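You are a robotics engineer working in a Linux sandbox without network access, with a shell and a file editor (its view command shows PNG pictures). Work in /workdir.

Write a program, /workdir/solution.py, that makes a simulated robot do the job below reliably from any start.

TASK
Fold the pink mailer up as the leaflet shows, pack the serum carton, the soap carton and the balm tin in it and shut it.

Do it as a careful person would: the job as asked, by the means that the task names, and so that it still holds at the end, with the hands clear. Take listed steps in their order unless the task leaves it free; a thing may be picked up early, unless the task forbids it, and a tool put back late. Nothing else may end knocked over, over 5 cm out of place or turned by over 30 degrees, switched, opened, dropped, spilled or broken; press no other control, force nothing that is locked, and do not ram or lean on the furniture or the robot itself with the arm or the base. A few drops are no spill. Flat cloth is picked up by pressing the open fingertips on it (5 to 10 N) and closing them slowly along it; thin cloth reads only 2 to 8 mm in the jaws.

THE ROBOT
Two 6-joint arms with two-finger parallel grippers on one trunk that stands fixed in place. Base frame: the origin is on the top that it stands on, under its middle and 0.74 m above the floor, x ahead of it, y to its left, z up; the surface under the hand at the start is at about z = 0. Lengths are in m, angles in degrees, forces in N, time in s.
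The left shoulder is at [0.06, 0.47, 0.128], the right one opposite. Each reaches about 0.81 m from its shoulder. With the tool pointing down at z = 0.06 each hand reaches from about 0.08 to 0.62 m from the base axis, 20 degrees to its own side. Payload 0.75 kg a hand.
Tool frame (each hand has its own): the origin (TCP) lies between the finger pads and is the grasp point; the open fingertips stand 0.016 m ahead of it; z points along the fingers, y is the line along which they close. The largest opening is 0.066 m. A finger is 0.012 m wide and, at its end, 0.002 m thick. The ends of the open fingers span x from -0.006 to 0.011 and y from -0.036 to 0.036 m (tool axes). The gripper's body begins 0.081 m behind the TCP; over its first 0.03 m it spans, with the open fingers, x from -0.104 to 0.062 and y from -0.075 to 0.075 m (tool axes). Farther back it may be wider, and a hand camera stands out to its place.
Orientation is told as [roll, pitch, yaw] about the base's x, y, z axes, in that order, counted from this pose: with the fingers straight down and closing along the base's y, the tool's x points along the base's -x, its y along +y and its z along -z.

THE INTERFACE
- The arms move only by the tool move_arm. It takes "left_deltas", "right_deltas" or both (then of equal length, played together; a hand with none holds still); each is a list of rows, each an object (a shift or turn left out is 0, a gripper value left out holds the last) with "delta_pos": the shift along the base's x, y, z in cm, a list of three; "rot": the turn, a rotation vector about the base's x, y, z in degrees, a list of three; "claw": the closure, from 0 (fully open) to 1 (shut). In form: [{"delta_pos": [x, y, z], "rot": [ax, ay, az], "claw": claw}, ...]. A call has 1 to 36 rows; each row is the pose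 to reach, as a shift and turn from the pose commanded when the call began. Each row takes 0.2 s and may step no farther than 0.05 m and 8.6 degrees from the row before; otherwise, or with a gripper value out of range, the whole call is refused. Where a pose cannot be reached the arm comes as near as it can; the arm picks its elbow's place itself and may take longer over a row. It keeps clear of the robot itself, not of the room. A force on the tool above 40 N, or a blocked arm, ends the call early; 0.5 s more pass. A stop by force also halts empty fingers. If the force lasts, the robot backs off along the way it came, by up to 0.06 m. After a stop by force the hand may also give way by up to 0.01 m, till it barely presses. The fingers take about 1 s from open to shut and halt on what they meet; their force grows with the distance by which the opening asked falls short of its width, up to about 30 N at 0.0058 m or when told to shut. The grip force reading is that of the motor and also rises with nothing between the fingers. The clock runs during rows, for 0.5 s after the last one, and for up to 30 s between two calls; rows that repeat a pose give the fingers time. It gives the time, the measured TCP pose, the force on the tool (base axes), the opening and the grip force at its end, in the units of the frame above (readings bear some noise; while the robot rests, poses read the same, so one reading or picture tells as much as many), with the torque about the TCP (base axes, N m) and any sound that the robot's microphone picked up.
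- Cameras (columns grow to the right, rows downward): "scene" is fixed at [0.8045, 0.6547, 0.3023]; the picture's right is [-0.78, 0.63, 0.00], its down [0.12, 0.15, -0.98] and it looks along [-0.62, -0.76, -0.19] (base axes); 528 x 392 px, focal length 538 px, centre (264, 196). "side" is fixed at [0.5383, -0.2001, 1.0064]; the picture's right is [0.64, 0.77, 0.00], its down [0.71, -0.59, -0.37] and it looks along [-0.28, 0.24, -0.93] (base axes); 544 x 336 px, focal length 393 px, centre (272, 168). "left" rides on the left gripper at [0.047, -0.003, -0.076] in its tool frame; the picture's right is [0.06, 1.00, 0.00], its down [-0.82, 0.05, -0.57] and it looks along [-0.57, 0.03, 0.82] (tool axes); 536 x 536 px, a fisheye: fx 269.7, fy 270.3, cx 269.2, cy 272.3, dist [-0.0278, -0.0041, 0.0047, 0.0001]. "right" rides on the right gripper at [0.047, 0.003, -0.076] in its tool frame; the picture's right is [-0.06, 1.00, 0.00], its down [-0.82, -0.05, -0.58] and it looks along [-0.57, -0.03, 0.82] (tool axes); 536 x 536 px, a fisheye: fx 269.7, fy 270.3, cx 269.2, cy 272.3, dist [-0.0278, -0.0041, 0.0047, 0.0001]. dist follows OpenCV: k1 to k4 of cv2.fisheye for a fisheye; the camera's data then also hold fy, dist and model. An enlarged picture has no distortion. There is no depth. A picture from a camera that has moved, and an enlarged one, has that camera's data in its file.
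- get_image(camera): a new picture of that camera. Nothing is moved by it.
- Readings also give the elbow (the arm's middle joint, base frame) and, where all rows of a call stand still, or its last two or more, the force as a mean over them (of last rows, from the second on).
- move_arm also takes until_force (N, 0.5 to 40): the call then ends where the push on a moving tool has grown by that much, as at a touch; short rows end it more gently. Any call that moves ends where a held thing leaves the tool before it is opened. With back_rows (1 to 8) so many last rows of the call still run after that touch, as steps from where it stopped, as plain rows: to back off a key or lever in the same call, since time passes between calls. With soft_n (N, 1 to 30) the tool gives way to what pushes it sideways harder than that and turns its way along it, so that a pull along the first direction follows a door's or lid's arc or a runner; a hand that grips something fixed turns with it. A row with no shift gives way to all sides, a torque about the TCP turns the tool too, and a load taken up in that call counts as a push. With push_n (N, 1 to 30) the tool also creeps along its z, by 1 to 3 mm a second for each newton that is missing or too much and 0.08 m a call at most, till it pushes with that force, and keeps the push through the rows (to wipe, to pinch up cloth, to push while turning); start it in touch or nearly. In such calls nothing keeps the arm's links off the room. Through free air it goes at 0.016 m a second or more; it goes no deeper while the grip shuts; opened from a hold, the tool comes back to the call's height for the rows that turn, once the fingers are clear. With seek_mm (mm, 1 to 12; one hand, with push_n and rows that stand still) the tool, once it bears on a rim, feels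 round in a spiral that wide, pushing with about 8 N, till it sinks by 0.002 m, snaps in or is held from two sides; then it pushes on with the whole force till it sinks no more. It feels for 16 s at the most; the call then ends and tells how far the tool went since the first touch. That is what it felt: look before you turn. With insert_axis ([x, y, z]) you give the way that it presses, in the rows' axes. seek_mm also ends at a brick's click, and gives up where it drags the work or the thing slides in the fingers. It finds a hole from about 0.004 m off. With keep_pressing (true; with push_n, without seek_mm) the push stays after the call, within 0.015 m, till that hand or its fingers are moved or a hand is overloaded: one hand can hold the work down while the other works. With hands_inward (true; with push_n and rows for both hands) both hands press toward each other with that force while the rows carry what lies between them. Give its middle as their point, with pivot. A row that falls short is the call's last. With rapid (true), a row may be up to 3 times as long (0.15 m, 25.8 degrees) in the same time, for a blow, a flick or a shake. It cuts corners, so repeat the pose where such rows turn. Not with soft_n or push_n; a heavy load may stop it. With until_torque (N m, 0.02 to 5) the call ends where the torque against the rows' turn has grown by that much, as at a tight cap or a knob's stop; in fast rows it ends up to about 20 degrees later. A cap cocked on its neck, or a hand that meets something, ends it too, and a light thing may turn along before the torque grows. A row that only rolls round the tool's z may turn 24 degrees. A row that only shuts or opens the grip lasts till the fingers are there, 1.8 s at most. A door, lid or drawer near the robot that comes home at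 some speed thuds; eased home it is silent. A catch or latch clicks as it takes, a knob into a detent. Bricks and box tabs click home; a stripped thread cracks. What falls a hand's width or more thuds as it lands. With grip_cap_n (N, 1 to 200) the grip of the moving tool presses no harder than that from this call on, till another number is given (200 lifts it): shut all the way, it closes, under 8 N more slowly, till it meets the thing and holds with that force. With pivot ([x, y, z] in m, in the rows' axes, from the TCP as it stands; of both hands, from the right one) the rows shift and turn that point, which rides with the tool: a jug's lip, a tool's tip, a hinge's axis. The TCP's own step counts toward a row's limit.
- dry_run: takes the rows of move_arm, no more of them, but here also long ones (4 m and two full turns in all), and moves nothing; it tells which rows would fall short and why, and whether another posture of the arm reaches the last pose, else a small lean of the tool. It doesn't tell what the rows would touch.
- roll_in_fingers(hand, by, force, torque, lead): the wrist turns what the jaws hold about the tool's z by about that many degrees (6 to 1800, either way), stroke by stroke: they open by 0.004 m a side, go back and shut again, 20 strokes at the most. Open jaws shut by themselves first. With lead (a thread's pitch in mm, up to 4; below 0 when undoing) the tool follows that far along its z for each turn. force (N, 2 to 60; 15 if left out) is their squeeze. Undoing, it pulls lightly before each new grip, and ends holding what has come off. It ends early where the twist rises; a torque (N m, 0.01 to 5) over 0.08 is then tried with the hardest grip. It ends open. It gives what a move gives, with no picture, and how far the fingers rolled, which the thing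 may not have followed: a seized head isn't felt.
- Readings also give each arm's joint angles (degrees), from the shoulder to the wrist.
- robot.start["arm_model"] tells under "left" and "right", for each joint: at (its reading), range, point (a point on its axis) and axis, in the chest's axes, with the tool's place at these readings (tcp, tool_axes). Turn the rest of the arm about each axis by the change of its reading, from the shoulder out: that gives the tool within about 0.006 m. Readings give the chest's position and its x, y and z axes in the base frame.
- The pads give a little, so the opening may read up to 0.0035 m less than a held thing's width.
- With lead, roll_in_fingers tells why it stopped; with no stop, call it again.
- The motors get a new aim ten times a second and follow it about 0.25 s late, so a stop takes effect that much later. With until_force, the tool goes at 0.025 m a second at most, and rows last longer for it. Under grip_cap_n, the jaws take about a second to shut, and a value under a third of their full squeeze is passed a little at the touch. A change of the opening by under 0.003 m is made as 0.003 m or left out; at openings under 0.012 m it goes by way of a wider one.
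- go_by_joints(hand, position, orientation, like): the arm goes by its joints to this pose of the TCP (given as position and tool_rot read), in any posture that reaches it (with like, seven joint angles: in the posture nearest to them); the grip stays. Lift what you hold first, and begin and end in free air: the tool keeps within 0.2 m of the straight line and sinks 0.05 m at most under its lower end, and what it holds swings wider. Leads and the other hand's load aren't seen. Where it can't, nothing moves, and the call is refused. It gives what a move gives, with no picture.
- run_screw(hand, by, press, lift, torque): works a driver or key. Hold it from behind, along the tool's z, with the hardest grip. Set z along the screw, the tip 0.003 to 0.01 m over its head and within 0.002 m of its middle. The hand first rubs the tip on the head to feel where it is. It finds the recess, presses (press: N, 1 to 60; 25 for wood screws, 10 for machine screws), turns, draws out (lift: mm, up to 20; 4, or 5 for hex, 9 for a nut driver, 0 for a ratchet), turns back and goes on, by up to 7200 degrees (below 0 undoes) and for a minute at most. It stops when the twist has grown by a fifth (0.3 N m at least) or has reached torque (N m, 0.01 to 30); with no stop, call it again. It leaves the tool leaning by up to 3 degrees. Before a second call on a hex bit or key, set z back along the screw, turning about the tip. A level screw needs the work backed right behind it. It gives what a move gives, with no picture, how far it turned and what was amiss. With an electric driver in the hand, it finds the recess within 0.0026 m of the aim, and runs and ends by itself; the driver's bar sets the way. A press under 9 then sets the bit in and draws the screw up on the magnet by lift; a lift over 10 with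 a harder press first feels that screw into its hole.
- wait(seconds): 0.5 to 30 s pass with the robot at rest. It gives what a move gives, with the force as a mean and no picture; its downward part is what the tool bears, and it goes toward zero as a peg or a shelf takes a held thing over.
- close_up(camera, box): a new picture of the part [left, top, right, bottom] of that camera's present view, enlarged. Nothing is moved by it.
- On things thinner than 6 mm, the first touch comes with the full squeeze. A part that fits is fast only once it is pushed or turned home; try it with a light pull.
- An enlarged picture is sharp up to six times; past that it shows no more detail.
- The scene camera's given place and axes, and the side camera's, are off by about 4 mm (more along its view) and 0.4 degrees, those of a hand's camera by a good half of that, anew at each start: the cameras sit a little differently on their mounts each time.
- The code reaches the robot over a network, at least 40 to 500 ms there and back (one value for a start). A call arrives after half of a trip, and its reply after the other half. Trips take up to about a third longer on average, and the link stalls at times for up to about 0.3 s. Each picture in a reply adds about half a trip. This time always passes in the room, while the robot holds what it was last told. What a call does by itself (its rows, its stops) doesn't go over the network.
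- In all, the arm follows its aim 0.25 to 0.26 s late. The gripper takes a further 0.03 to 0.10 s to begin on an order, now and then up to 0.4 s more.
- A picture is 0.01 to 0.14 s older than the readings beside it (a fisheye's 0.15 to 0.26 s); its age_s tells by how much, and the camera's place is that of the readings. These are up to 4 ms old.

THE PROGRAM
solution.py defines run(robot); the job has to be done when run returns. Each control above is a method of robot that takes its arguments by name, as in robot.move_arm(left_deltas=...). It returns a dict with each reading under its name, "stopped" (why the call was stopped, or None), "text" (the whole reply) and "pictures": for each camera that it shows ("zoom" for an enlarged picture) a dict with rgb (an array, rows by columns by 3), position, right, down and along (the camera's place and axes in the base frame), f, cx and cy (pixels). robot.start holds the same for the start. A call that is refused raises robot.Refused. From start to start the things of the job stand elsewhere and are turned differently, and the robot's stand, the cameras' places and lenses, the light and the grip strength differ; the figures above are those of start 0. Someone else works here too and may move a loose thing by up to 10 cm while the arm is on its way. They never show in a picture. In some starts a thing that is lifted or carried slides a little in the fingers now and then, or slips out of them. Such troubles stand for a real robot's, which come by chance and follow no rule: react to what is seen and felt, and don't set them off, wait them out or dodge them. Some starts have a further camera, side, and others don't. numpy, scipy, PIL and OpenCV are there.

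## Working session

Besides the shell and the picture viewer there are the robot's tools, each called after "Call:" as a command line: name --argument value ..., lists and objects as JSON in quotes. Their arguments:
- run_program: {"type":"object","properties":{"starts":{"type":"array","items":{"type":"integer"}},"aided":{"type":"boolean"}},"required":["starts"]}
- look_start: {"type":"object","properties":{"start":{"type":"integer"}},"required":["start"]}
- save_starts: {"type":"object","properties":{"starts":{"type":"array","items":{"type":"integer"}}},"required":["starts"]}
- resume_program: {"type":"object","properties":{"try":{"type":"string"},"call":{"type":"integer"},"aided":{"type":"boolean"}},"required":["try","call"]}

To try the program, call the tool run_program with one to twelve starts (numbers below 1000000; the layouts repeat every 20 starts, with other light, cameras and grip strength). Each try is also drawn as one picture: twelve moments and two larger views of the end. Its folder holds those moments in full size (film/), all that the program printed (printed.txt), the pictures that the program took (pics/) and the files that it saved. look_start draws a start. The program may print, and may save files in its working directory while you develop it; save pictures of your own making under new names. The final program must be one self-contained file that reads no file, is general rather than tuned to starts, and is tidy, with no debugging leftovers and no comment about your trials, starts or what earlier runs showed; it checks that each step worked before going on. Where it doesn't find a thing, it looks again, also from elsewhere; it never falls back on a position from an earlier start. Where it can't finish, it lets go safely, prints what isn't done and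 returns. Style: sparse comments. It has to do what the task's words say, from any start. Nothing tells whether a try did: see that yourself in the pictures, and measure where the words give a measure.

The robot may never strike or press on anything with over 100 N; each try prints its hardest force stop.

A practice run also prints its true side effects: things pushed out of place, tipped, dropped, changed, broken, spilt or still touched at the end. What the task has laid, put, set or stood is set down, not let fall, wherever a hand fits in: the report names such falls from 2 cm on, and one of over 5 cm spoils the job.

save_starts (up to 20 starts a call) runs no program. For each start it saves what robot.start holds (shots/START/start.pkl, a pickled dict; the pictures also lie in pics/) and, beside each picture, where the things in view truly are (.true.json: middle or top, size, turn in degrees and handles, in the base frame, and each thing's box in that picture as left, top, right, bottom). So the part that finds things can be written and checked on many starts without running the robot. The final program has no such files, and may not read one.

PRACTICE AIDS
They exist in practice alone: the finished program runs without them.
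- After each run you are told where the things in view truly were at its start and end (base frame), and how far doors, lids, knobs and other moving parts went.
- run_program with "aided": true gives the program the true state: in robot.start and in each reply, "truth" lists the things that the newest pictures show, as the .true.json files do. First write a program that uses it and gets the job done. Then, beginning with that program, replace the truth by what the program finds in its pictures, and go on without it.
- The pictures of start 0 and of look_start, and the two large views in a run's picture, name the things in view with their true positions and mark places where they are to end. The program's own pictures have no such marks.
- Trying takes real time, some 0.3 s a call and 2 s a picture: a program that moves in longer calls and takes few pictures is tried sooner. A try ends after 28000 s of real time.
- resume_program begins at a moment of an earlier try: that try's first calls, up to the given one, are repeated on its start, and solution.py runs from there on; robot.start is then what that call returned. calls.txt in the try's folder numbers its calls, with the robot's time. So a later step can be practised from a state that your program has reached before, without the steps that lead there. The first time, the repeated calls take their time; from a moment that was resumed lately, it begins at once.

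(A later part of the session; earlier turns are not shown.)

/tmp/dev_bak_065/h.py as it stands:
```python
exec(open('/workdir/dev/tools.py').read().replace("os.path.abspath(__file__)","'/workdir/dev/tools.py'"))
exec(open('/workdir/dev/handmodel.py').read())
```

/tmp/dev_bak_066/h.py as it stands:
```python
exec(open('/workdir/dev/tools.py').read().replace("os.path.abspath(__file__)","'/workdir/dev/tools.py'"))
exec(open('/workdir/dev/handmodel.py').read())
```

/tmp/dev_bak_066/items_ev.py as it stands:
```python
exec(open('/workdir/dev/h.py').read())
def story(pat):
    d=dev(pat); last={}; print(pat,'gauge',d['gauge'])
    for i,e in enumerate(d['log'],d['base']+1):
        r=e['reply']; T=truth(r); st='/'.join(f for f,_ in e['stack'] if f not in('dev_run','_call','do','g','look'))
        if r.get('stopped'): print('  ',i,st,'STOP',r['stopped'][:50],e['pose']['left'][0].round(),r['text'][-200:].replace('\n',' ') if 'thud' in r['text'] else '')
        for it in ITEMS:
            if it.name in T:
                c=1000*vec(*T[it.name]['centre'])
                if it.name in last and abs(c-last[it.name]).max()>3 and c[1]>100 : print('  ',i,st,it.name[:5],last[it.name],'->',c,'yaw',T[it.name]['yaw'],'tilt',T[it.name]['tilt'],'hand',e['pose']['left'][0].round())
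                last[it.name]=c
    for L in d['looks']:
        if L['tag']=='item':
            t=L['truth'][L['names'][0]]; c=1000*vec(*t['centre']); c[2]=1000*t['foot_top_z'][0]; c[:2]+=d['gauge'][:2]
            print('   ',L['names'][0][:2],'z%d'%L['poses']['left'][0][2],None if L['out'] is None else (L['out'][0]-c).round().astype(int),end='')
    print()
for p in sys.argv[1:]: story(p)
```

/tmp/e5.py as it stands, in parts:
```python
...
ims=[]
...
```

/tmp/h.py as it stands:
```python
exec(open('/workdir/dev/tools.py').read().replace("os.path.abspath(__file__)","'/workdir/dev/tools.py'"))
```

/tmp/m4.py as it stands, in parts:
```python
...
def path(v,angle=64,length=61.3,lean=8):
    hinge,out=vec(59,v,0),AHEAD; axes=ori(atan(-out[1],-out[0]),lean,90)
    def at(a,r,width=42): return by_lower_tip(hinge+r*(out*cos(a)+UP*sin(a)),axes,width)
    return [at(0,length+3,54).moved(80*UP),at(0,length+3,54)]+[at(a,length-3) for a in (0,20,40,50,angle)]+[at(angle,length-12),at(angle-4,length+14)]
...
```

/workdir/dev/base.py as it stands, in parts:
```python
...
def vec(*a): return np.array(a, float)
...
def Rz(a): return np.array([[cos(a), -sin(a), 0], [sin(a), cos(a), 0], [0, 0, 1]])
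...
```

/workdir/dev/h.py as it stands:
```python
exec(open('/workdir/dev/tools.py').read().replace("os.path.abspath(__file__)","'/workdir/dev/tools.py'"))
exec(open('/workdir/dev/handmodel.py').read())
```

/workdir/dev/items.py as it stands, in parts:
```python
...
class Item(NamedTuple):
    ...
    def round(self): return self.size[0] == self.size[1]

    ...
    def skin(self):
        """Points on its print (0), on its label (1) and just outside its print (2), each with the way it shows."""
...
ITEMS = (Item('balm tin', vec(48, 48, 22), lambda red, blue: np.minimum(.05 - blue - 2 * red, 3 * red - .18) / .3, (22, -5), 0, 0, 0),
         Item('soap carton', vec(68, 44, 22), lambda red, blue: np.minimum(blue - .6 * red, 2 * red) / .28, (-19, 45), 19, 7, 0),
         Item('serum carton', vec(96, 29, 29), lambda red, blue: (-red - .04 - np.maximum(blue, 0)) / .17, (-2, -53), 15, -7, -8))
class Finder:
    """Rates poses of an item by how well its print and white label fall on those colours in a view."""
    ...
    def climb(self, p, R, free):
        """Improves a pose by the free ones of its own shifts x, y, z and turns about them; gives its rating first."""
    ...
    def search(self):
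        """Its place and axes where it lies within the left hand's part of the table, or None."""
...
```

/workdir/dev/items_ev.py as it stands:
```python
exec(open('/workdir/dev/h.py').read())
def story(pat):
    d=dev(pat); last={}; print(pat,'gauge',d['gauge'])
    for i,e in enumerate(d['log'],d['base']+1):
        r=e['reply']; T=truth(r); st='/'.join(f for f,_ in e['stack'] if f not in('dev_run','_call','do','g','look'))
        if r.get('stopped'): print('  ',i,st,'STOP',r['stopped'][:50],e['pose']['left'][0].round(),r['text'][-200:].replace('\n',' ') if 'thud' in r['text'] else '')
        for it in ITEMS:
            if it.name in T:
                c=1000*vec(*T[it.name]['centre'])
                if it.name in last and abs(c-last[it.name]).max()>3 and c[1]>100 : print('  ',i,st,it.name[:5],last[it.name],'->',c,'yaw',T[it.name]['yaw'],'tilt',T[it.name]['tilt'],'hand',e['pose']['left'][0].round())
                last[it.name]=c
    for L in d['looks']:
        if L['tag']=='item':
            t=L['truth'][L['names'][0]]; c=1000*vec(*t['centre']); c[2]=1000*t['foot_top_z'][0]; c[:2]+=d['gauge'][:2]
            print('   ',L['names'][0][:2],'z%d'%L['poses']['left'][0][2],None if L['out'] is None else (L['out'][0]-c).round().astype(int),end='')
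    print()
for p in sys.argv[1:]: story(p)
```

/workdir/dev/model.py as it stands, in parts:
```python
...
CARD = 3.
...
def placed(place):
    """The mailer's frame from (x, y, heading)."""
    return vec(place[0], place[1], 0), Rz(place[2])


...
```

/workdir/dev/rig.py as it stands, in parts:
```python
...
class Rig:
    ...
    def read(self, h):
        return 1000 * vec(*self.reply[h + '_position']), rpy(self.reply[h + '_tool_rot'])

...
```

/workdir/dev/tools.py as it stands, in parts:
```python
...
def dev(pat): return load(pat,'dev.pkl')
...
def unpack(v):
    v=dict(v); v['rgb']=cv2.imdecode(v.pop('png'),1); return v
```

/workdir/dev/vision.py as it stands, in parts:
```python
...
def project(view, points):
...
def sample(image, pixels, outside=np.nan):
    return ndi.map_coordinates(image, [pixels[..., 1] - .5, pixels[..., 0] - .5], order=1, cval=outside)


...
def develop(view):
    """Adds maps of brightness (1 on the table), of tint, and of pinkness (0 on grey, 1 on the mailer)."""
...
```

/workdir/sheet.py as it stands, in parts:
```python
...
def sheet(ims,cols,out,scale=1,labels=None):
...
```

```bash
cd /workdir; cat dev/kin.py dev/vision.py dev/calib.py; cat /tmp/m4.py; cat dev/tools.py dev/story.py
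```

```text
# ---------------------------------------------------------------- arms (lengths in mm)

ELBOW = vec(59.55, 0, 300)
FORE, HAND = 300., 199.8
TIP = vec(3.5, 0, 16)   # between the fingertips, in the tool's frame
OPEN = 66.


class Stuck(Exception):
    pass


class Pose(NamedTuple):
    """A hand's state: the point between its fingertips, its axes, its opening and the force it bears on the work with."""
    at: np.ndarray
    axes: np.ndarray
    width: float = OPEN
    push: np.ndarray = np.zeros(3)

    @property
    def tool(self): return self.at - self.axes @ TIP, self.axes
    def but(self, **changes): return self._replace(**changes)
    def moved(self, by): return Pose(self.at + by, self.axes, self.width)
    def within(self, p, R): return Pose(p + R @ self.at, R @ self.axes, self.width, R @ self.push)

    def toward(self, to, t):
        return Pose(self.at + t * (to.at - self.at), rv(t * vr(to.axes @ self.axes.T)) @ self.axes,
                    self.width + t * (to.width - self.width), self.push + t * (to.push - self.push))


def divided(paths, now, step, turn):
    """Cuts the hands' paths into equally many short steps."""
    poses = {h: [] for h in paths}
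    for i in range(max(map(len, paths.values()))):
        to = {h: path[min(i, len(path) - 1)] for h, path in paths.items()}
        n = max(max(np.linalg.norm(to[h].at - now[h].at) / step, np.linalg.norm(vr(to[h].axes @ now[h].axes.T)) / turn)
                for h in paths)
        n = max(1, int(np.ceil(n - 1e-6)))
        for h in paths:
            poses[h] += [now[h].toward(to[h], k / n) for k in range(1, n + 1)]
        now = to
    return poses


def shoulder(h): return vec(60, 470 * SIDE[h], 128)


def chain(h, q):
    m, p = -SIDE[h], shoulder(h)
    R = Rz(m * q[0])
    axes = [m * UP, R[:, 1], R[:, 1]]
    R = R @ Ry(q[1])
    elbow = p + R @ ELBOW
    R = R @ Ry(q[2])
    wrist = elbow + R[:, 2] * FORE
    axes.append(m * R[:, 2])
    R = R @ Rz(m * q[3])
    axes.append(R[:, 1])
    R = R @ Ry(q[4]) @ Rz(m * q[5])
    axes.append(m * R[:, 2])
    return wrist + R[:, 2] * HAND, R, np.array([p, p, elbow, elbow, wrist, wrist]), np.array(axes)


def fk(h, q): return chain(h, q)[:2]


def ik(h, p, R):
    m, upper, bend = -SIDE[h], np.linalg.norm(ELBOW), atan(ELBOW[0], ELBOW[2])
    w = p - R[:, 2] * HAND - shoulder(h)
    a, r = atan(w[1], w[0]), np.hypot(w[0], w[1])
    e = np.degrees(np.arccos(np.clip((w @ w - upper ** 2 - FORE ** 2) / (2 * upper * FORE), -1, 1)))
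    s = atan(r, w[2]) - atan(FORE * sin(e), upper + FORE * cos(e))
    W = (Rz(a) @ Ry(s + e)).T @ R
    return vec(m * a, s - bend, e + bend, m * atan(W[1, 2], W[0, 2]),
               atan(np.hypot(W[0, 2], W[1, 2]), W[2, 2]), m * atan(W[2, 1], -W[2, 0]))


def margin(h, pose):
    """Degrees left before the pose runs into a joint limit, a stretched arm or a straight wrist."""
    q = ik(h, *pose.tool)
    return min(q[2] - 22, 170 - q[2], 66 - q[1], q[1] + 100, 122 - q[4], q[4] - 12, 168 - abs(q[5]), 150 - abs(q[3]))


def reachable(h, pose):
    """The pose itself or, high enough up, the nearest one within the arm's stretch."""
    for pull in range(0, 41 if pose.at[2] > 75 else 1, 4):
        near = pose.but(at=pose.at + pull * unit((shoulder(h) - pose.at) * [1, 1, 0]))
        if margin(h, near) > -3:
            return near
    raise Stuck('the %s hand cannot reach %s' % (h, pose.at.round()))


def droop(h, q, push=np.zeros(3)):
    """Each joint's sag under the arm's weight and its push, and half the width of its friction band."""
    p, R, P, A = chain(h, q)
    masses = [((P[1] + P[2]) / 2, .8, 2), ((P[2] + P[4]) / 2, .75, 3), (P[4] + R @ [-20, 0, 100], .8, 6)]
    load = vec(*[sum(np.cross(c - P[j], -.0098 * m * UP) @ A[j] for c, m, n in masses if j < n) for j in range(6)])
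    pushed = (np.cross(p + R @ TIP - P, push / 1000) * A).sum(1)
    return (load * [.25, .155, .195, .55, .4, .5] - pushed * [.8, .3, .35, .9, .45, 3],
            vec(.26, .2, .55, .2, .12, .35) + abs(load) * [0, .07, 0, .2, .4, 0])


# ---------------------------------------------------------------- seeing

def project(view, points):
    x, y, z = np.moveaxis((points - view['position']) @ view['axes'], -1, 0)
    if view.get('model') == 'fisheye':
        r = np.hypot(x, y) + 1e-9
        t = np.arctan2(r, z)
        s = t * np.polyval([*view['dist'][::-1], 1], t * t) / r
    else:
        s = 1 / np.maximum(z, 1.)
    return np.stack([view['cx'] + view['f'] * x * s, view['cy'] + view.get('fy', view['f']) * y * s], -1)


def rays(view, pixels):
    x, y = (pixels[..., 0] - view['cx']) / view['f'], (pixels[..., 1] - view['cy']) / view.get('fy', view['f'])
    z = np.ones_like(x)
    if view.get('model') == 'fisheye':
        t = r = np.hypot(x, y) + 1e-9
        for _ in range(5):
            t = r / np.polyval([*view['dist'][::-1], 1], t * t)
        x, y, z = x / r * np.sin(t), y / r * np.sin(t), np.cos(t)
    d = np.stack([x, y, z], -1) @ view['axes'].T
    return d / np.linalg.norm(d, axis=-1, keepdims=True)


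def sample(image, pixels, outside=np.nan):
    return ndi.map_coordinates(image, [pixels[..., 1] - .5, pixels[..., 0] - .5], order=1, cval=outside)


def shifted(view, change):
    return dict(view, position=view['position'] + change[:3], axes=rv(change[3:6]) @ view['axes'])


def develop(view):
    """Adds maps of brightness (1 on the table), of tint, and of pinkness (0 on grey, 1 on the mailer)."""
    rgb = cv2.GaussianBlur(view['rgb'].astype(np.float32), (0, 0), .7) + 6
    red, blue, light = np.log(rgb[..., 0] / rgb[..., 1]), np.log(rgb[..., 2] / rgb[..., 1]), rgb.mean(2)
    lit = light > .6 * np.percentile(light, 85)
    grey = lit & (red < np.percentile(red[lit], 5) + .2)
    red, blue = red - np.median(red[grey]), blue - np.median(blue[grey])
    pink = np.clip((red + 2 * np.minimum(blue, 0) + 3 * np.minimum(red - blue, 0)) / .4, 0, 1.3)
    return dict(view, light=light / np.percentile(light[lit], 60), tint=(red, blue), pink=pink)


def flat_blank(scale):
    mask = np.zeros((int(640 * scale),) * 2, np.float32)
    for *_, outline in PANELS.values():
        cv2.fillPoly(mask, [np.round(((outline[:, ::-1] + 320) * scale - .5) * 16).astype(np.int32)], 1, shift=4)
    return mask


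def rim_points():
    mask, points, normals = flat_blank(2), [], []
    def solid(p): return mask[int((p[0] + 320) * 2), int((p[1] + 320) * 2)] > 0
    for *_, outline in PANELS.values():
        for a, b in zip(outline, np.roll(outline, -1, 0)):
            along = unit(b - a)
            for s in np.arange(3, np.linalg.norm(b - a) - 2, 5):
                for n in (along[::-1] * [1, -1], along[::-1] * [-1, 1]):
                    p = a + s * along
                    if solid(p - 1.5 * n) and not solid(p + 1.5 * n) and not solid(p + 7 * n):
                        points.append((*p, CARD))
                        normals.append((*n, 0))
    return vec(*points), vec(*normals)


RIM, RIM_NORMALS = rim_points()


def spot_blank(views):
    """Slides the blank's shape over the table as the views show it; gives its place and how much of it is seen."""
    cell = 5
    x, y = np.meshgrid(np.arange(-250, 800, cell), np.arange(-700, 700, cell), indexing='ij')
    table = np.stack([x + cell / 2, y + cell / 2, 0 * x + CARD], -1)
    votes = np.zeros(x.shape, np.float32)
    for view in views:
        at = project(view, table)
        pink, light = sample(view['pink'], at, 0), sample(view['light'], at, 0)
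        votes += np.where(light < .35, 0, np.where(pink > .5, 1, np.where(light > .6, -1, 0))) * (x > -30)
    shape, best = flat_blank(1 / cell), (-np.inf, None)
    shape -= .5 * (cv2.dilate(shape, np.ones((9, 9))) - shape)
    for heading in range(-180, 180, 3):
        turned = cv2.warpAffine(shape, cv2.getRotationMatrix2D((63.5, 63.5), heading, 1), shape.shape)
        score = cv2.matchTemplate(votes, turned, cv2.TM_CCORR)
        i, j = np.unravel_index(score.argmax(), score.shape)
        if score[i, j] > best[0]:
            best = score[i, j], vec(x[i, j] + 320, y[i, j] + 320, heading)
    return best[1], best[0] / shape.clip(0).sum()


def fit_view(view, place, reach=(26, 18, 12, 7, 4, 3)):
    """Finds where the camera stands relative to the flat blank, from the blank's rim."""
    p, R = placed(place)
    points, outward = p + RIM @ R.T, RIM_NORMALS @ R.T
    change, rows = np.zeros(6), np.arange(len(points))
    for wide in reach:
        now = shifted(view, change)
        at = project(now, points)
        normal = (project(now, points + np.cross(outward, UP)) - at)[:, ::-1] * [1, -1]
        normal *= np.sign(((project(now, points + outward) - at) * normal).sum(1, keepdims=True))
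        normal /= np.linalg.norm(normal, axis=1, keepdims=True) + 1e-9
        steps = np.arange(-wide - 3, wide + 3.01, .5)
        line = at[:, None] + normal[:, None] * steps[:, None]
        pink, light = sample(view['pink'], line), sample(view['light'], line, 0)
        drop = np.nan_to_num((pink * light.clip(0, .5) * 2)[:, :-4] - (pink * light.clip(0, .5) * 2)[:, 4:])
        k = drop[:, 4:-4].argmax(1) + 4
        a, b, c = drop[rows, k - 1], drop[rows, k], drop[rows, k + 1]
        good = (b > .22) & (light[rows, k + 8] > .55 * light[rows, k - 4]) & (light[rows, k - 4] > .3)
        if good.sum() < 30:
            return None
        target = at + normal * (steps[k + 2] + np.clip(.25 * (a - c) / np.minimum(a - 2 * b + c, -1e-6), -.5, .5))[:, None]
        fit = least_squares(lambda x: np.r_[((project(shifted(view, x), points[good]) - target[good]) * normal[good]).sum(1),
                                            x[:3] / 60, x[3:] / 10], change, loss='cauchy', f_scale=wide / 6)
        change = fit.x
    close = abs(fit.fun[:-6]) < .8
    if close.sum() < 45 or close.mean() < .6:
        return None
    found = shifted(view, change)
    spread = np.linalg.inv(fit.jac.T @ fit.jac) * .7 ** 2 + np.diag([.4] * 3 + [.08] * 3) ** 2
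    return dict(view=view, position=R.T @ (found['position'] - p), axes=R.T @ found['axes'],
                weight=np.linalg.inv(np.linalg.cholesky(spread)))


def solve_offsets(sights, place):
    """The mailer's place, and each arm's joint offsets and camera seat, that best explain the sights."""
    prior = np.tile([2, 1.5, 2, 4, 3, 2] + [2] * 3 + [.25] * 3, 2)

    def errors(x):
        (p, R), out = placed(x[:3]), [x[3:] / prior]
        for sight in sights:
            view = sight['view']
            own = x[3:].reshape(2, 12)[HANDS.index(view['name'])]
            at, axes = seated(view, own[:6], own[6:])
            out.append(sight['weight'] @ np.r_[p + R @ sight['position'] - at, vr(R @ sight['axes'] @ axes.T)])
        return np.concatenate(out)
    fit = least_squares(errors, np.r_[place, np.zeros(24)], loss='soft_l1', f_scale=2)
    return fit.x[:3], fit.x[3:].reshape(2, 12), np.sqrt(np.mean(fit.fun ** 2))


# ---------------------------------------------------------------- calibration

PARK = {h: Pose(vec(300, 400 * SIDE[h], 200), ori(-60 * SIDE[h], 0)) for h in HANDS}


def survey_poses(h, place):
    """Tool poses that show the blank from many sides."""
    p, R = placed(place)
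    home, poses = atan(*(p - shoulder(h))[1::-1]), []
    for heading, lean, spin, away, u, v in ((0, 10, 0, 200, -30, 0), (50, 35, -40, 170, -20, 20), (0, 35, 80, 150, -30, -30),
                                            (-50, 35, 40, 170, 0, 0), (0, 30, -80, 130, 0, 60), (0, 0, -130, 150, 0, 20),
                                            (0, 45, 0, 130, -20, 50), (0, 0, 60, 120, -10, 40)):
        turn = ori(home + heading * SIDE[h], lean, spin * SIDE[h])
        at = p + R @ [u, v * SIDE[h], 0] - turn @ [-.12 * away, 0, away]
        at[0] = max(at[0], 215)
        while margin(h, Pose(at, turn)) < 8 and np.linalg.norm((at - shoulder(h))[:2]) > 350:
            at[:2] += 10 * unit((shoulder(h) - at)[:2])
        if margin(h, Pose(at, turn)) > 0:
            poses.append(Pose(at, turn))
    return poses


def find_blank(rig):
    views = [rig.look('scene')]
    for h in ('right', 'left', None):
        place, seen = spot_blank(views)
        if seen > .5:
            return place
        if h:
            rig.travel(hold=3, **{h: [Pose(vec(300, 120 * SIDE[h], 230), ori(-60 * SIDE[h], 0))]})
            views.append(rig.look(h))
            rig.travel(**{h: [PARK[h]]})
    raise Stuck('the flat mailer is nowhere to be seen')


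def calibrate(rig):
    """Learns the arms' offsets and the cameras' seats from pictures of the flat blank; gives its place."""
    for h in HANDS:
        rig.jump(h, PARK[h])
    for _ in range(3):
        place, sights = find_blank(rig), {h: [] for h in HANDS}
        for h in ('right', 'left'):
            for pose in survey_poses(h, place):
                rig.travel(hold=3, **{h: [pose]})
                view = rig.look(h)
                sight = fit_view(view, place if sights[h] else spot_blank([view])[0])
                if sight:
                    sights[h].append(sight)
                    place, own, rms = solve_offsets(sum(sights.values(), []), place)
                    for name, values in zip(HANDS, own):
                        rig.arms[name].offset, rig.arms[name].mount = values[:6], values[6:]
                        rig.arms[name].aim = rig.pose(name)
            rig.travel(**{h: [PARK[h]]})
        if min(map(len, sights.values())) >= 4 and rms < 2:
            view = dict(rig.zoom(placed(place)[0], 200), doubt=np.repeat([5, .5], 3))
            shape = refine(Shape(place, {}), [view], shown({}), {}, (30, 22, 15, 9, 6, 4, 3, 2), .3)
            print('calibrated', [len(s) for s in sights.values()], place.round(1), round(rms, 2), round(shape.fit, 2))  # dev
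            if shape.fit > .5:
                rig.scene_fix = shape.cameras[0]
                return place
    raise Stuck('the cameras do not agree on where the mailer lies')
exec(open('/workdir/dev/h.py').read())
F=placed(FOLD_PLACE)
def path(v,angle=64,length=61.3,lean=8):
    hinge,out=vec(59,v,0),AHEAD; axes=ori(atan(-out[1],-out[0]),lean,90)
    def at(a,r,width=42): return by_lower_tip(hinge+r*(out*cos(a)+UP*sin(a)),axes,width)
    return [at(0,length+3,54).moved(80*UP),at(0,length+3,54)]+[at(a,length-3) for a in (0,20,40,50,angle)]+[at(angle,length-12),at(angle-4,length+14)]
for u in (-18,5,15,25,32):
  for head,lean,spin in ((-35,38,90),(-35,48,90),(-45,50,90),(-55,50,90),(-45,58,90),(-45,45,180),(-55,45,180),(-45,45,0)):
    P=Pose(vec(u,-22,4),ori(head,lean,spin),0)
    c=min(clearance({'left':P.within(*F),'right':R.within(*F)}) for R in path(-28))
    X=hand_points('left',P); body=((X-P.at)@P.axes[:,2]<-40)
    print(u,(head,lean,spin),'clear %.0f margin %.0f low %.0f'%(c,min(margin('left',P.moved(z*UP).within(*placed(FOLD_PLACE+[7,-7,0]))) for z in (0,60,130)),X[body,2].min()),end=' | ')
  print()
import sys,glob,json,os
from PIL import Image, ImageDraw
_d=os.path.dirname(os.path.abspath(__file__))
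for _f in open(_d+'/LIB').read().split(): exec(compile(open(_d+'/'+_f).read(),_f,'exec'))
sys.path.insert(0,_d+'/..')
from sheet import sheet
def rundir(pat): return sorted(glob.glob('/workdir/runs/'+pat))[-1]
def load(pat,f='log.pkl'): return pickle.load(open(rundir(pat)+'/'+f,'rb'))
def dense(P,step=4.):
    out=[]
    for a,b in zip(P,np.roll(P,-1,0)):
        n=max(1,int(np.linalg.norm(b-a)/step)); out+=[a+(b-a)*k/n for k in range(n)]
    return np.array(out)
def overlay(c,place,q={},scale=1,gain=1.0):
    im=cv2.resize(np.clip(c['rgb']*gain,0,255).astype(np.uint8),None,fx=scale,fy=scale,interpolation=cv2.INTER_CUBIC)
    F=frames(q,placed(place))
    for n,P in [(n,v[3]) for n,v in PANELS.items()]+[('floor',s) for s in SLOTS]:
        P=dense(P); X=F[n][0]+np.c_[P,np.full(len(P),CARD/2)]@F[n][1].T
        uv=project(c,X)*scale-0.5
        if np.abs(uv).max()<5000: cv2.polylines(im,[np.round(uv*16).astype(np.int32)],True,(0,255,0),1,cv2.LINE_AA,4)
    return im
class Fake:
    def __init__(s,start): s.start=start
def zooms(pat,cols=4,scale=.75,gain=1.5,kind='zoom',pick=None):
    fs=[f for f in sorted(glob.glob(rundir(pat)+'/pics/*'+kind+'.png')) if '/000_' not in f]
    if pick is not None: fs=[fs[i] for i in pick]
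    sheet([np.clip(np.array(Image.open(f))[...,:3]*gain,0,255).astype(np.uint8) for f in fs],min(cols,len(fs)),'/workdir/v/a.png',scale,[os.path.basename(f)[:-4] for f in fs])
def dev(pat): return load(pat,'dev.pkl')
def trace(pat,a=0,b=9999,hands=HANDS,only=None,full=False):
    d=dev(pat) if isinstance(pat,str) else pat; last={}; pl=None; n=len(d['log'])
    if a<0: a+=n+d['base']+1
    for i,e in enumerate(d['log'],d['base']+1):
        r=e['reply']; T=truth(r); st='/'.join(f for f,_ in e['stack'] if f not in('dev_run','_call','until','against','do','t_measure','gather','look','zoom'))
        show=a<=i<=b and (only is None or only in st)
        if 'pink mailer' in T: pl=tplace(T)+d['gauge']
        A=tangles(r); ch={k:v for k,v in A.items() if abs(v-last.get(k,0))>1.5}; last.update(ch)
        if e['name'] in('get_image','close_up'):
            if show and (ch or e['name']=='close_up' and e['args']['camera']=='scene'): print(i,'   see',pl,' '.join('%s=%.0f'%(sname(k),v) for k,v in ch.items()))
            continue
        if not show: continue
        out='%d %s:%d'%(i,st[-44:],e['stack'][-1][1] if e['stack'] else 0); p,R=placed(e['place'] if e['place'] is not None else [0,0,0])
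        for h in hands:
            if h+'_deltas' in e['args'] or full or r.get('stopped'):
                at=R.T@(e['pose'][h][0]-p); aim=R.T@(e['aim'][h][0]-p); f=R.T@vec(*r[h+'_wrist_force']); push=R.T@e['aim'][h][3]
                out+=' |%s %s d%s F%s P%s w%.1f'%(h[0].upper(),at.round().astype(int),(at-aim),f.round().astype(int),push.round().astype(int),1000*r[h+'_grip_width'])
        if pl is not None and e['place'] is not None and abs((pl-e['place'])*[1,1,2]).max()>2.5: out+=' M%s'%(pl-e['place'])
        if ch: out+=' '+' '.join('%s=%.0f'%(sname(k),v) for k,v in ch.items())
        if r.get('stopped'): out+=' STOP '+r['stopped'][:60]
        if 'click' in r['text']: out+=' CLICK%d'%r['text'].count('click')
        print(re.sub(r'\[ +','[',re.sub(' +',' ',out)))
def unpack(v):
    v=dict(v); v['rgb']=cv2.imdecode(v.pop('png'),1); return v
exec(open('/workdir/dev/h.py').read())
for pat in sys.argv[1:]:
    d=dev(pat); print('=====',pat,'gauge',d['gauge'])
    marks=sorted((S['calls'],n) for n,S in d['marks'].items())
    for (a,n),(b,_) in zip(marks,marks[1:]+[(d['base']+len(d['log']),'')]):
        E=d['log'][a-d['base']:b-d['base']]
        ev=[]
        for i,e in enumerate(E,a+1):
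            r=e['reply']; st=[f for f,_ in e['stack'] if f not in('dev_run','_call','against','do')]
            if 'click' in r['text']: ev.append('%d:CLICK%d(%s)'%(i,r['text'].count('click'),st[-1]))
            if r.get('stopped'): ev.append('%d:STOP(%s,%s)'%(i,'/'.join(st[-2:]),r['stopped'][8:45]))
            if 'let_go' in st and 'LETGO' not in ev[-1:]: ev.append('LETGO')
        out=[]
        for L in d['looks']:
            if L['tag']=='mailer' and a<L['call']<=b:
                F=tangles({'truth':L['fresh'].values()}); pl=tplace(L['fresh'] if 'pink mailer' in L['fresh'] else L['truth'])+L['gauge']
                e=L['got'][0]-pl; s=''
                for nm in L['names']:
                    for k in guesses(nm)[0]: s+=' %s %.0f/%s'%(sname(k),L['got'][1].get(k,0),'%.0f'%F[k] if k in F else '?')
                if s or L['fit']<.8 or abs(e*[1,1,2]).max()>3: out.append('%d f%.2f%s%s'%(L['call'],L['fit'],' e%s'%e if abs(e*[1,1,2]).max()>3 else '',s))
        print('%-22s %3d'%(n,a),' | '.join(out),' '.join(ev))
```

```bash
cd /workdir; python3 dev/items_ev.py 069_start78 2>&1 | head -80; grep -n -A45 "start68" /tmp/story.txt | head -80
```

```text
069_start78 gauge [-1.6  0.7  0. ]
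   250 close_side/roll_side STOP stopped in row 7 (left hand): the held thing left  [263. -37.   6.] 
   381 pack balm  [346. 211.  20.] -> [346. 211.  98.] yaw 92.0 tilt 1 hand [344. 210.  96.]
   408 pack soap  [270. 217.  20.] -> [272. 218. 100.] yaw 88.0 tilt 0 hand [270. 218.  97.]
    ba z149 [-1 -1  0]    ba z54 [ 0 -1  0]    ba z103 [ 1 -1 -2]    so z149 [ 0 -1  0]    so z54 [0 0 0]    so z109 None    so z151 None    so z150 None    so z149 None    so z150 None    so z150 [-2 -3 -2]    so z44 [ 2 -1 -2]    so z105 None    so z150 None    so z150 None    so z149 None    so z149 [ 0 -1 -2]    so z47 [ 1 -1 -2]    so z149 None    so z150 None    so z150 None    so z151 None    so z149 [-2 -2 -2]    so z46 [ 3  0 -2]    so z107 None    so z149 None    so z149 None    so z151 None    so z148 [-2 -1 -2]    so z48 [ 1  0 -2]    so z109 None    so z149 None    so z151 None    so z148 None    so z150 [ 0  1 -2]    so z46 [ 1  0 -2]    so z110 None
1:===== 069_start68 gauge [-0.3  1.6 -0.4]
2-square                  37  
3-lift_front              71 93 f0.97 front -0/0 | 112 f0.99 front -0/0 | 139 f0.99 front 0/0 | 167 f0.99 front 1/1 | 213 f0.99 front 0/0 102:STOP(lift_front/lift,in row 7 (left hand): the force on th) LETGO 129:STOP(lift_front/lift,in row 8 (left hand): the force on th) LETGO 157:STOP(lift_front/lift,in row 6 (left hand): the force on th) LETGO 203:STOP(lift_front/lift,in row 5 (left hand): the force on th) LETGO 231:STOP(lift_front/lift,in row 6 (left hand): the force on th)
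4-===== 069_start69 gauge [-1.5 -0.7  0.1]
5-square                  39  
6-lift_front              57 77 f0.93 front 20/20 
7-fold_front              77 86 f0.94 front 96/96 
8-lift_back_ear_right     86 107 f0.98 baea- 23/24 
9-fold_back_ear_right    107 115 f0.98 baea- 92/93 
10-lift_back_ear_left     115 139 f0.96 baea+ 27/27 
11-fold_back_ear_left     139 147 f0.96 baea+ 93/93 
12-fold_front_ear_left    147 166 f0.97 front 87/87 frea+ 94/94 
13-lift_side_left         166 178 f0.97 ou+ -1/? to+ 16/? in+ 11/29 
14-crease_side_left       178 193 f0.96 ou+ 38/? to+ 52/54 in+ 34/31 
15-close_side_left        193 197 f0.97 back -0/? | 210 f0.85 back 92/90 | 230 f0.88 ou+ 90/? to+ 85/80 in+ 95/? 217:CLICK2(roll_side) 217:STOP(close_side/roll_side,in row 7 (left hand): the held thing )
16-lock_side_left         230 246 f0.92 ou+ 91/? to+ 84/? in+ 95/? 
17-fold_front_ear_right   246 267 f0.94 front 89/89 frea- 86/86 
18-lift_side_right        267 281 f0.96 ou- -1/? to- 13/? in- 9/? 
19-crease_side_right      281 294 f0.90 ou- 42/? to- 50/55 in- 33/25 
20-close_side_right       294 312 f0.92 ou- 90/? to- 85/78 in- 95/? 
21-lock_side_right        312 323 f0.94 ou- 90/? to- 85/95 in- 95/? 318:CLICK2(seat_side)
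22-bring_box              323  
23-pack_balm              332 369 f0.73 344:STOP(pack,in row 6 (left hand): the held thing ) LETGO
24-pack_soap              379  
25-pack_serum             404 418 f0.83 e[-2.6 -3.7  0.3] 
26-fold_tuck              428 439 f0.98 tuck 57/56 
27-fold_wing_right        439 446 f0.96 wi- 93/92 
28-fold_wing_left         451 467 f0.95 wi+ 93/92 
29-shut                   472 486 f0.83 lid 88/? tuck 90/? 
30-end                    486  
31-===== 069_start70 gauge [-0.8  1.2 -0.1]
32-square                  39  
33-lift_front              71 91 f0.95 front 9/9 | 103 f0.96 front 32/32 
34-fold_front             103 112 f0.95 front 97/96 
35-lift_back_ear_right    112 133 f0.98 baea- 22/23 
36-fold_back_ear_right    133 141 f0.98 baea- 93/94 
37-lift_back_ear_left     141 165 f0.97 baea+ 27/27 
38-fold_back_ear_left     165 173 f0.96 baea+ 93/94 
39-fold_front_ear_left    173 194 f0.95 front 87/86 frea+ 96/96 
40-lift_side_left         194 207 f0.95 ou+ -1/? to+ 17/? in+ 12/30 
41-crease_side_left       207 222 f0.86 ou+ 37/? to+ 47/43 in+ 30/31 
42-close_side_left        222 226 f0.96 back 0/? | 237 f0.85 back 91/91 | 255 f0.88 ou+ 89/? to+ 85/74 in+ 95/? 
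43-lock_side_left         255 272 f0.90 ou+ 88/? to+ 84/? in+ 95/? 267:CLICK2(seat_side)
44-fold_front_ear_right   272 293 f0.91 front 89/89 frea- 93/94 
45-lift_side_right        293 307 f0.91 ou- -0/? to- 0/? in- 0/? | 319 f0.92 ou- -1/? to- 12/? in- 8/? 
46-crease_side_right      319 332 f0.94 ou- 39/? to- 45/47 in- 31/27 
```

```bash
cd /workdir; cat > /tmp/s78.py <<'E'
exec(open('/workdir/dev/h.py').read())
d=dev('069_start78'); ims=[]
for L in d['looks']:
    if L['tag']=='item' and L['names'][0].startswith('soap'):
        v=unpack(L['views'][0]); z=L['poses']['left'][0][2]
        if 100<z<115 and len(ims)<3 or (len(ims)==3 and z>140):
            v=develop(v); it=ITEMS[1]; F=Finder(it,v); out=F.search()
            T=L['fresh'].get('soap carton') or L['truth'].get('soap carton')
            p,R=placed(L['place']); P=p+R@vec(*it.spot,CARD)
            r=F.climb(P,R,(1,1,0,0,0,1))
            print(L['call'],z,F.rating,out and out[0],T['centre'],T['yaw'],'local',r[0],r[1],P)
            ims.append(np.clip(v['rgb']*1.2,0,255).astype(np.uint8))
sheet(ims,2,'/workdir/v/a.png',1)
E
python3 /tmp/s78.py
```

```text
420 109.0248379415336 0.5066729665069473 None [0.221, 0.026, 0.014] 0.0 local 0.5101277787096293 [219.7  23.5   3. ] [220.3  26.7   3. ]
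459 105.75066362436881 0.5253212628628124 None [0.222, 0.037, 0.014] 5.0 local 0.5326430670595779 [221.2  35.9   3. ] [222.9  37.    3. ]
520 107.03878626144235 0.536567876542569 None [0.225, 0.032, 0.014] 8.0 local 0.5388683426940498 [223.8  31.6   3. ] [223.6  33.3   3. ]
528 149.79348596936484 0.19462762873737716 None [0.225, 0.032, 0.014] 8.0 local 0.26963720376484696 [222.9  29.    3. ] [223.5  35.1   3. ]
```

View /workdir/v/a.png

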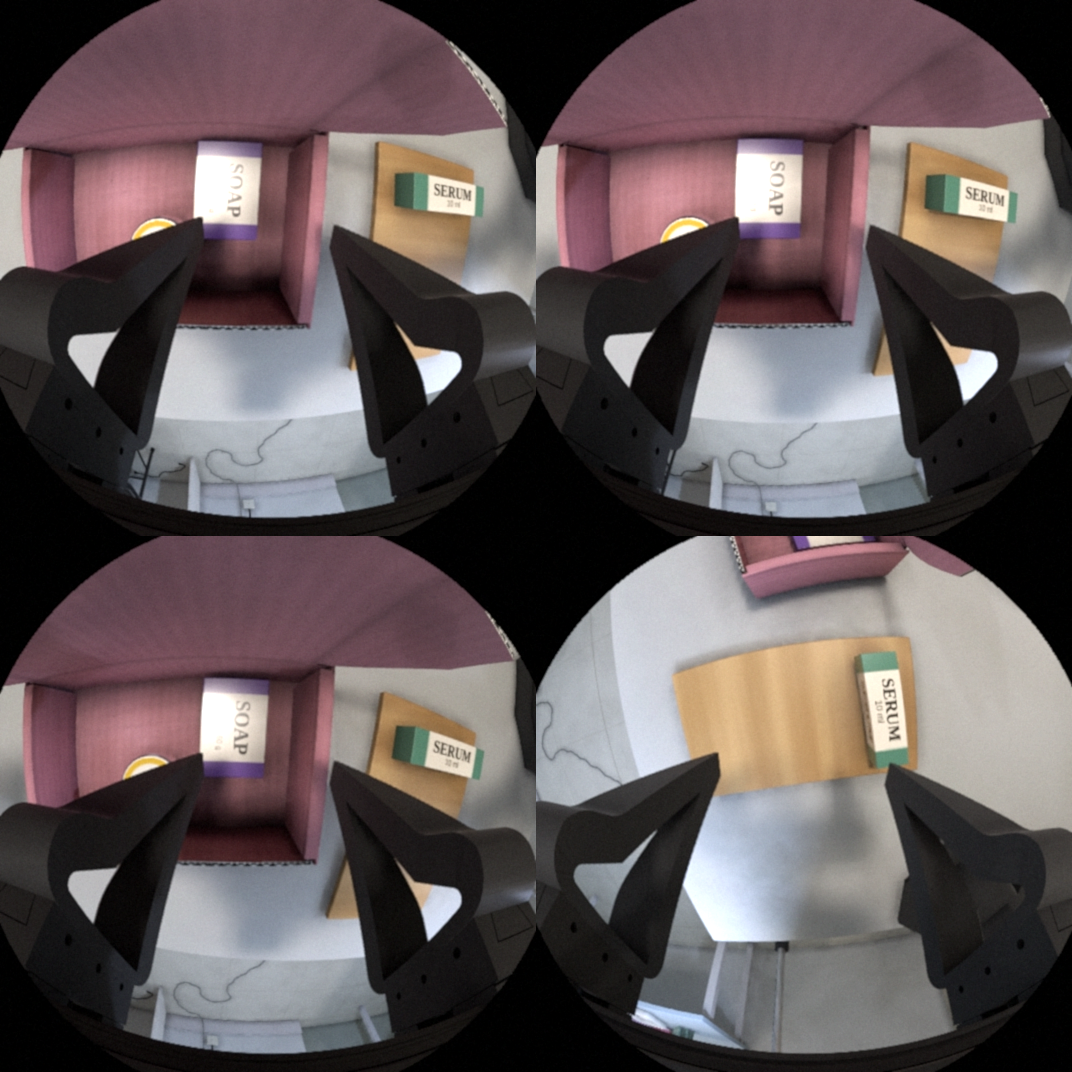

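```bash
cd /workdir; cat > /tmp/s79.py <<'E'
exec(open('/workdir/dev/h.py').read())
import collections
rows=[]
for f in sorted(glob.glob('runs/06[79]_start*')):
    pat=os.path.basename(f); d=dev(pat)
    for L in d['looks']:
        if L['tag']!='item': continue
        it=[i for i in ITEMS if i.name==L['names'][0]][0]
        T=L['fresh'].get(it.name)
        v=develop(unpack(L['views'][0])); F=Finder(it,v); out=F.search(); z=L['poses']['left'][0][2]
        s='%s %d %s z%.0f r%.2f'%(pat[4:],L['call'],it.name[:3],z,F.rating)
        if T:
            c=np.array(T['centre'])*1000; P=vec(c[0]+L['gauge'][0],c[1]+L['gauge'][1],c[2]-it.size[2]/2)
            r,p,R=F.climb(P,Rz(T['yaw']),(1,1,0,0,0,not it.round))
            pts,nr,k=it.skin(); X=p+pts@R.T; at=project(v,X); w=((nr@R.T*(v['position']-X)).sum(1)>0)
            red,blue=[sample(t,at,0) for t in v['tint']]; li=sample(v['light'],at,0)
            s+=' true r%.2f  ink r%.2f b%.2f l%.2f | white r%.2f b%.2f l%.2f'%(r,*[np.median(a[w&(k==kk)]) for kk in (0,1) for a in (red,blue,li)])
            if out: s+=' err %s'%(out[0]-P).round()
        rows.append((F.rating,T is not None,s))
pickle.dump(rows,open('/tmp/rows.pkl','wb'))
for r,t,s in sorted(rows)[:70]: print(s)
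print(np.percentile([r for r,t,s in rows if t],[5,10,25,50,75]).round(3).tolist())
E
python3 /tmp/s79.py
```

```text
start78 433 soa z150 r0.00 true r0.00  ink r0.00 b0.00 l0.00 | white r0.00 b0.00 l0.00
start78 471 soa z149 r0.00 true r0.00  ink r0.00 b0.00 l0.00 | white r0.00 b0.00 l0.00
start78 490 soa z150 r0.00 true r0.00  ink r0.00 b0.00 l0.00 | white r0.00 b0.00 l0.00
start78 494 soa z151 r0.00 true r0.00  ink r0.00 b0.00 l0.00 | white r0.00 b0.00 l0.00
start78 532 soa z152 r0.00 true r0.00  ink r0.00 b0.00 l0.00 | white r0.00 b0.00 l0.00
start78 568 soa z149 r0.00 true r0.00  ink r0.00 b0.00 l0.00 | white r0.00 b0.00 l0.00
start78 429 soa z151 r0.15 true r0.12  ink r0.00 b0.00 l0.00 | white r0.00 b0.00 l0.00
start78 528 soa z150 r0.19 true r0.27  ink r0.09 b0.03 l0.15 | white r0.03 b0.00 l0.36
start73 457 bal z149 r0.27 true r0.28  ink r0.05 b-0.03 l0.27 | white r0.05 b-0.02 l0.24
start78 467 soa z151 r0.34 true r0.33  ink r0.16 b0.04 l0.34 | white r0.03 b0.00 l0.26
start78 564 soa z150 r0.41 true r0.42  ink r0.17 b0.15 l0.30 | white r0.07 b0.00 l0.62
start78 496 soa z151 r0.41 true r0.48  ink r0.24 b0.21 l0.77 | white r0.09 b-0.06 l1.33
start78 492 soa z151 r0.43 true r0.44  ink r0.26 b0.05 l0.53 | white r0.08 b-0.07 l0.98
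start78 431 soa z150 r0.46 true r0.46  ink r0.22 b0.20 l0.61 | white r0.08 b-0.06 l1.08
start78 469 soa z150 r0.48 true r0.47  ink r0.26 b0.20 l0.58 | white r0.10 b-0.06 l0.96
start78 530 soa z150 r0.48 true r0.46  ink r0.24 b0.17 l0.62 | white r0.08 b-0.08 l1.10
start66 394 ser z151 r0.48 true r0.46  ink r-0.01 b-0.16 l0.61 | white r0.05 b-0.09 l0.88
start79 511 ser z149 r0.50 true r0.50  ink r-0.00 b-0.18 l0.61 | white r0.05 b-0.09 l1.14
start64 389 ser z149 r0.50 true r0.47  ink r0.03 b-0.11 l0.72 | white r0.05 b-0.07 l1.08
start78 420 soa z109 r0.51 true r0.51  ink r0.18 b0.18 l0.68 | white r0.07 b-0.06 l1.41
start78 435 soa z150 r0.52 true r0.52  ink r0.23 b0.25 l0.72 | white r0.09 b-0.06 l1.30
start78 459 soa z106 r0.53 true r0.53  ink r0.22 b0.22 l0.67 | white r0.08 b-0.07 l1.36
start78 566 soa z152 r0.53 true r0.52  ink r0.23 b0.21 l0.60 | white r0.11 b-0.07 l0.99
start78 520 soa z107 r0.54 true r0.54  ink r0.22 b0.18 l0.66 | white r0.08 b-0.07 l1.32
start78 592 soa z111 r0.54 true r0.54  ink r0.23 b0.20 l0.61 | white r0.08 b-0.06 l1.27
start78 556 soa z109 r0.54 true r0.54  ink r0.22 b0.19 l0.65 | white r0.08 b-0.06 l1.32
start78 473 soa z150 r0.56 true r0.56  ink r0.30 b0.23 l0.72 | white r0.11 b-0.06 l1.11 err [-0. -1. -2.]
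start78 534 soa z149 r0.56 true r0.55  ink r0.29 b0.20 l0.70 | white r0.11 b-0.07 l1.09 err [-2. -1. -2.]
start61 387 ser z149 r0.56 true r0.55  ink r0.01 b-0.15 l0.62 | white r0.04 b-0.06 l0.69 err [ 3.  1. -0.]
start78 570 soa z150 r0.57 true r0.56  ink r0.33 b0.29 l0.68 | white r0.12 b-0.06 l1.21 err [-0.  1. -2.]
start78 498 soa z150 r0.57 true r0.57  ink r0.28 b0.32 l0.55 | white r0.09 b-0.08 l1.16 err [-2. -2. -2.]
start60 375 ser z151 r0.58 true r0.58  ink r0.00 b-0.13 l0.67 | white r0.05 b-0.08 l1.09 err [-2. -1. -0.]
start63 436 ser z149 r0.58 true r0.59  ink r-0.00 b-0.14 l0.62 | white r0.05 b-0.07 l1.14 err [ 3. -0. -0.]
start77 356 bal z149 r0.58 true r0.58  ink r0.15 b-0.62 l0.94 | white r0.04 b-0.03 l0.49 err [-8.  2.  0.]
start78 437 soa z151 r0.59 true r0.59  ink r0.28 b0.30 l0.56 | white r0.10 b-0.07 l1.14 err [-2. -3. -2.]
start69 406 ser z149 r0.59 true r0.59  ink r-0.02 b-0.13 l0.75 | white r0.05 b-0.07 l1.16 err [-2. -1. -0.]
start79 513 ser z151 r0.60 true r0.60  ink r-0.14 b-0.19 l0.61 | white r0.06 b-0.13 l0.93 err [-8. -2. -0.]
start64 369 soa z56 r0.61 true r0.61  ink r0.19 b0.27 l0.85 | white r0.05 b-0.04 l1.14 err [-2. -2.  0.]
start70 369 bal z149 r0.61 true r0.61  ink r0.14 b-0.64 l1.03 | white r0.05 b-0.03 l0.99 err [ 0. -0.  0.]
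start79 555 ser z120 r0.61 true r0.59  ink r-0.06 b-0.06 l0.56 | white r0.06 b-0.04 l1.12 err [ 0. -3. -2.]
start72 433 ser z150 r0.63 true r0.62  ink r0.03 b-0.12 l0.72 | white r0.03 b-0.06 l1.12 err [-3. -0. -0.]
start67 441 ser z149 r0.63 true r0.62  ink r-0.08 b-0.18 l0.73 | white r0.05 b-0.08 l1.14 err [-5. -1. -0.]
start66 388 soa z111 r0.63 true r0.64  ink r0.22 b0.26 l0.78 | white r0.07 b-0.04 l1.48 err [ 1. -0. -2.]
start67 435 soa z107 r0.63 true r0.64  ink r0.27 b0.27 l0.73 | white r0.09 b-0.04 l1.44 err [-0. -0. -2.]
start64 391 ser z150 r0.63 true r0.64  ink r-0.13 b-0.15 l0.69 | white r0.05 b-0.08 l1.10 err [-2.  0. -0.]
start69 424 ser z108 r0.64 true r0.64  ink r-0.08 b-0.04 l0.57 | white r0.05 b-0.03 l1.21 err [ 0. -0. -2.]
start66 396 ser z150 r0.64 true r0.64  ink r-0.17 b-0.17 l0.66 | white r0.06 b-0.11 l1.02 err [-0.  2. -0.]
start66 416 ser z113 r0.65 true r0.63  ink r-0.06 b-0.04 l0.70 | white r0.04 b-0.03 l1.37 err [ 1. -3. -2.]
start65 399 ser z149 r0.65 true r0.63  ink r-0.10 b-0.18 l0.74 | white r0.05 b-0.08 l1.20 err [ 1.  0. -0.]
start74 408 ser z150 r0.65 true r0.64  ink r-0.07 b-0.15 l0.64 | white r0.04 b-0.07 l1.16 err [-5.  0. -0.]
start77 428 ser z111 r0.65 true r0.64  ink r-0.07 b-0.04 l0.61 | white r0.04 b-0.04 l1.27 err [ 1. -3. -2.]
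start77 409 ser z148 r0.65 true r0.65  ink r-0.03 b-0.13 l0.70 | white r0.04 b-0.06 l1.14 err [-8. -0. -0.]
start64 413 ser z110 r0.65 true r0.65  ink r-0.09 b-0.05 l0.61 | white r0.03 b-0.03 l1.33 err [ 0. -2. -2.]
start71 499 ser z110 r0.66 true r0.64  ink r-0.05 b-0.06 l0.54 | white r0.05 b-0.03 l1.17 err [ 0. -0. -2.]
start79 505 soa z114 r0.66 true r0.66  ink r0.28 b0.31 l0.63 | white r0.09 b-0.06 l1.34 err [-2. -1. -2.]
start63 455 ser z114 r0.66 true r0.65  ink r-0.09 b-0.04 l0.50 | white r0.04 b-0.03 l1.13 err [ 1.  0. -2.]
start60 369 soa z109 r0.66 true r0.69  ink r0.21 b0.30 l0.72 | white r0.07 b-0.02 l1.41 err [ 0. -1. -2.]
start62 376 ser z147 r0.66 true r0.67  ink r-0.01 b-0.13 l0.67 | white r0.04 b-0.07 l1.13 err [-3.  0. -0.]
start76 433 ser z115 r0.66 true r0.65  ink r-0.09 b-0.05 l0.57 | white r0.05 b-0.03 l1.16 err [ 1.  0. -2.]
start60 396 ser z112 r0.67 true r0.68  ink r-0.12 b-0.05 l0.58 | white r0.04 b-0.03 l1.16 err [ 1. -1. -2.]
start65 419 ser z117 r0.67 true r0.65  ink r-0.07 b-0.05 l0.67 | white r0.04 b-0.03 l1.38 err [ 1.  0. -2.]
start67 463 ser z107 r0.67 true r0.66  ink r-0.08 b-0.03 l0.57 | white r0.05 b-0.02 l1.06 err [ 1. -0. -2.]
start61 409 ser z114 r0.67 true r0.67  ink r-0.09 b-0.04 l0.59 | white r0.05 b-0.02 l1.29 err [ 2. -1. -2.]
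start70 442 ser z109 r0.68 true r0.68  ink r-0.11 b-0.06 l0.61 | white r0.04 b-0.04 l1.24 err [ 1. -1. -2.]
start70 419 ser z148 r0.69 true r0.68  ink r-0.08 b-0.14 l0.69 | white r0.04 b-0.07 l1.14 err [-0.  1. -0.]
start74 429 ser z108 r0.69 true r0.68  ink r-0.12 b-0.05 l0.64 | white r0.05 b-0.03 l1.22 err [ 1. -1. -2.]
start62 398 ser z113 r0.69 true r0.68  ink r-0.09 b-0.04 l0.57 | white r0.05 b-0.03 l1.26 err [ 1. -2. -2.]
start65 393 soa z111 r0.69 true r0.72  ink r0.21 b0.31 l0.74 | white r0.06 b-0.02 l1.50 err [ 1. -0. -2.]
start64 383 soa z108 r0.69 true r0.71  ink r0.24 b0.31 l0.69 | white r0.06 b-0.01 l1.41 err [-0.  0. -2.]
start73 459 bal z149 r0.70 true r0.69  ink r0.12 b-0.46 l0.98 | white r0.03 b-0.07 l1.20 err [ 0. -1.  0.]
[0.405, 0.522, 0.65, 0.776, 0.888]
```

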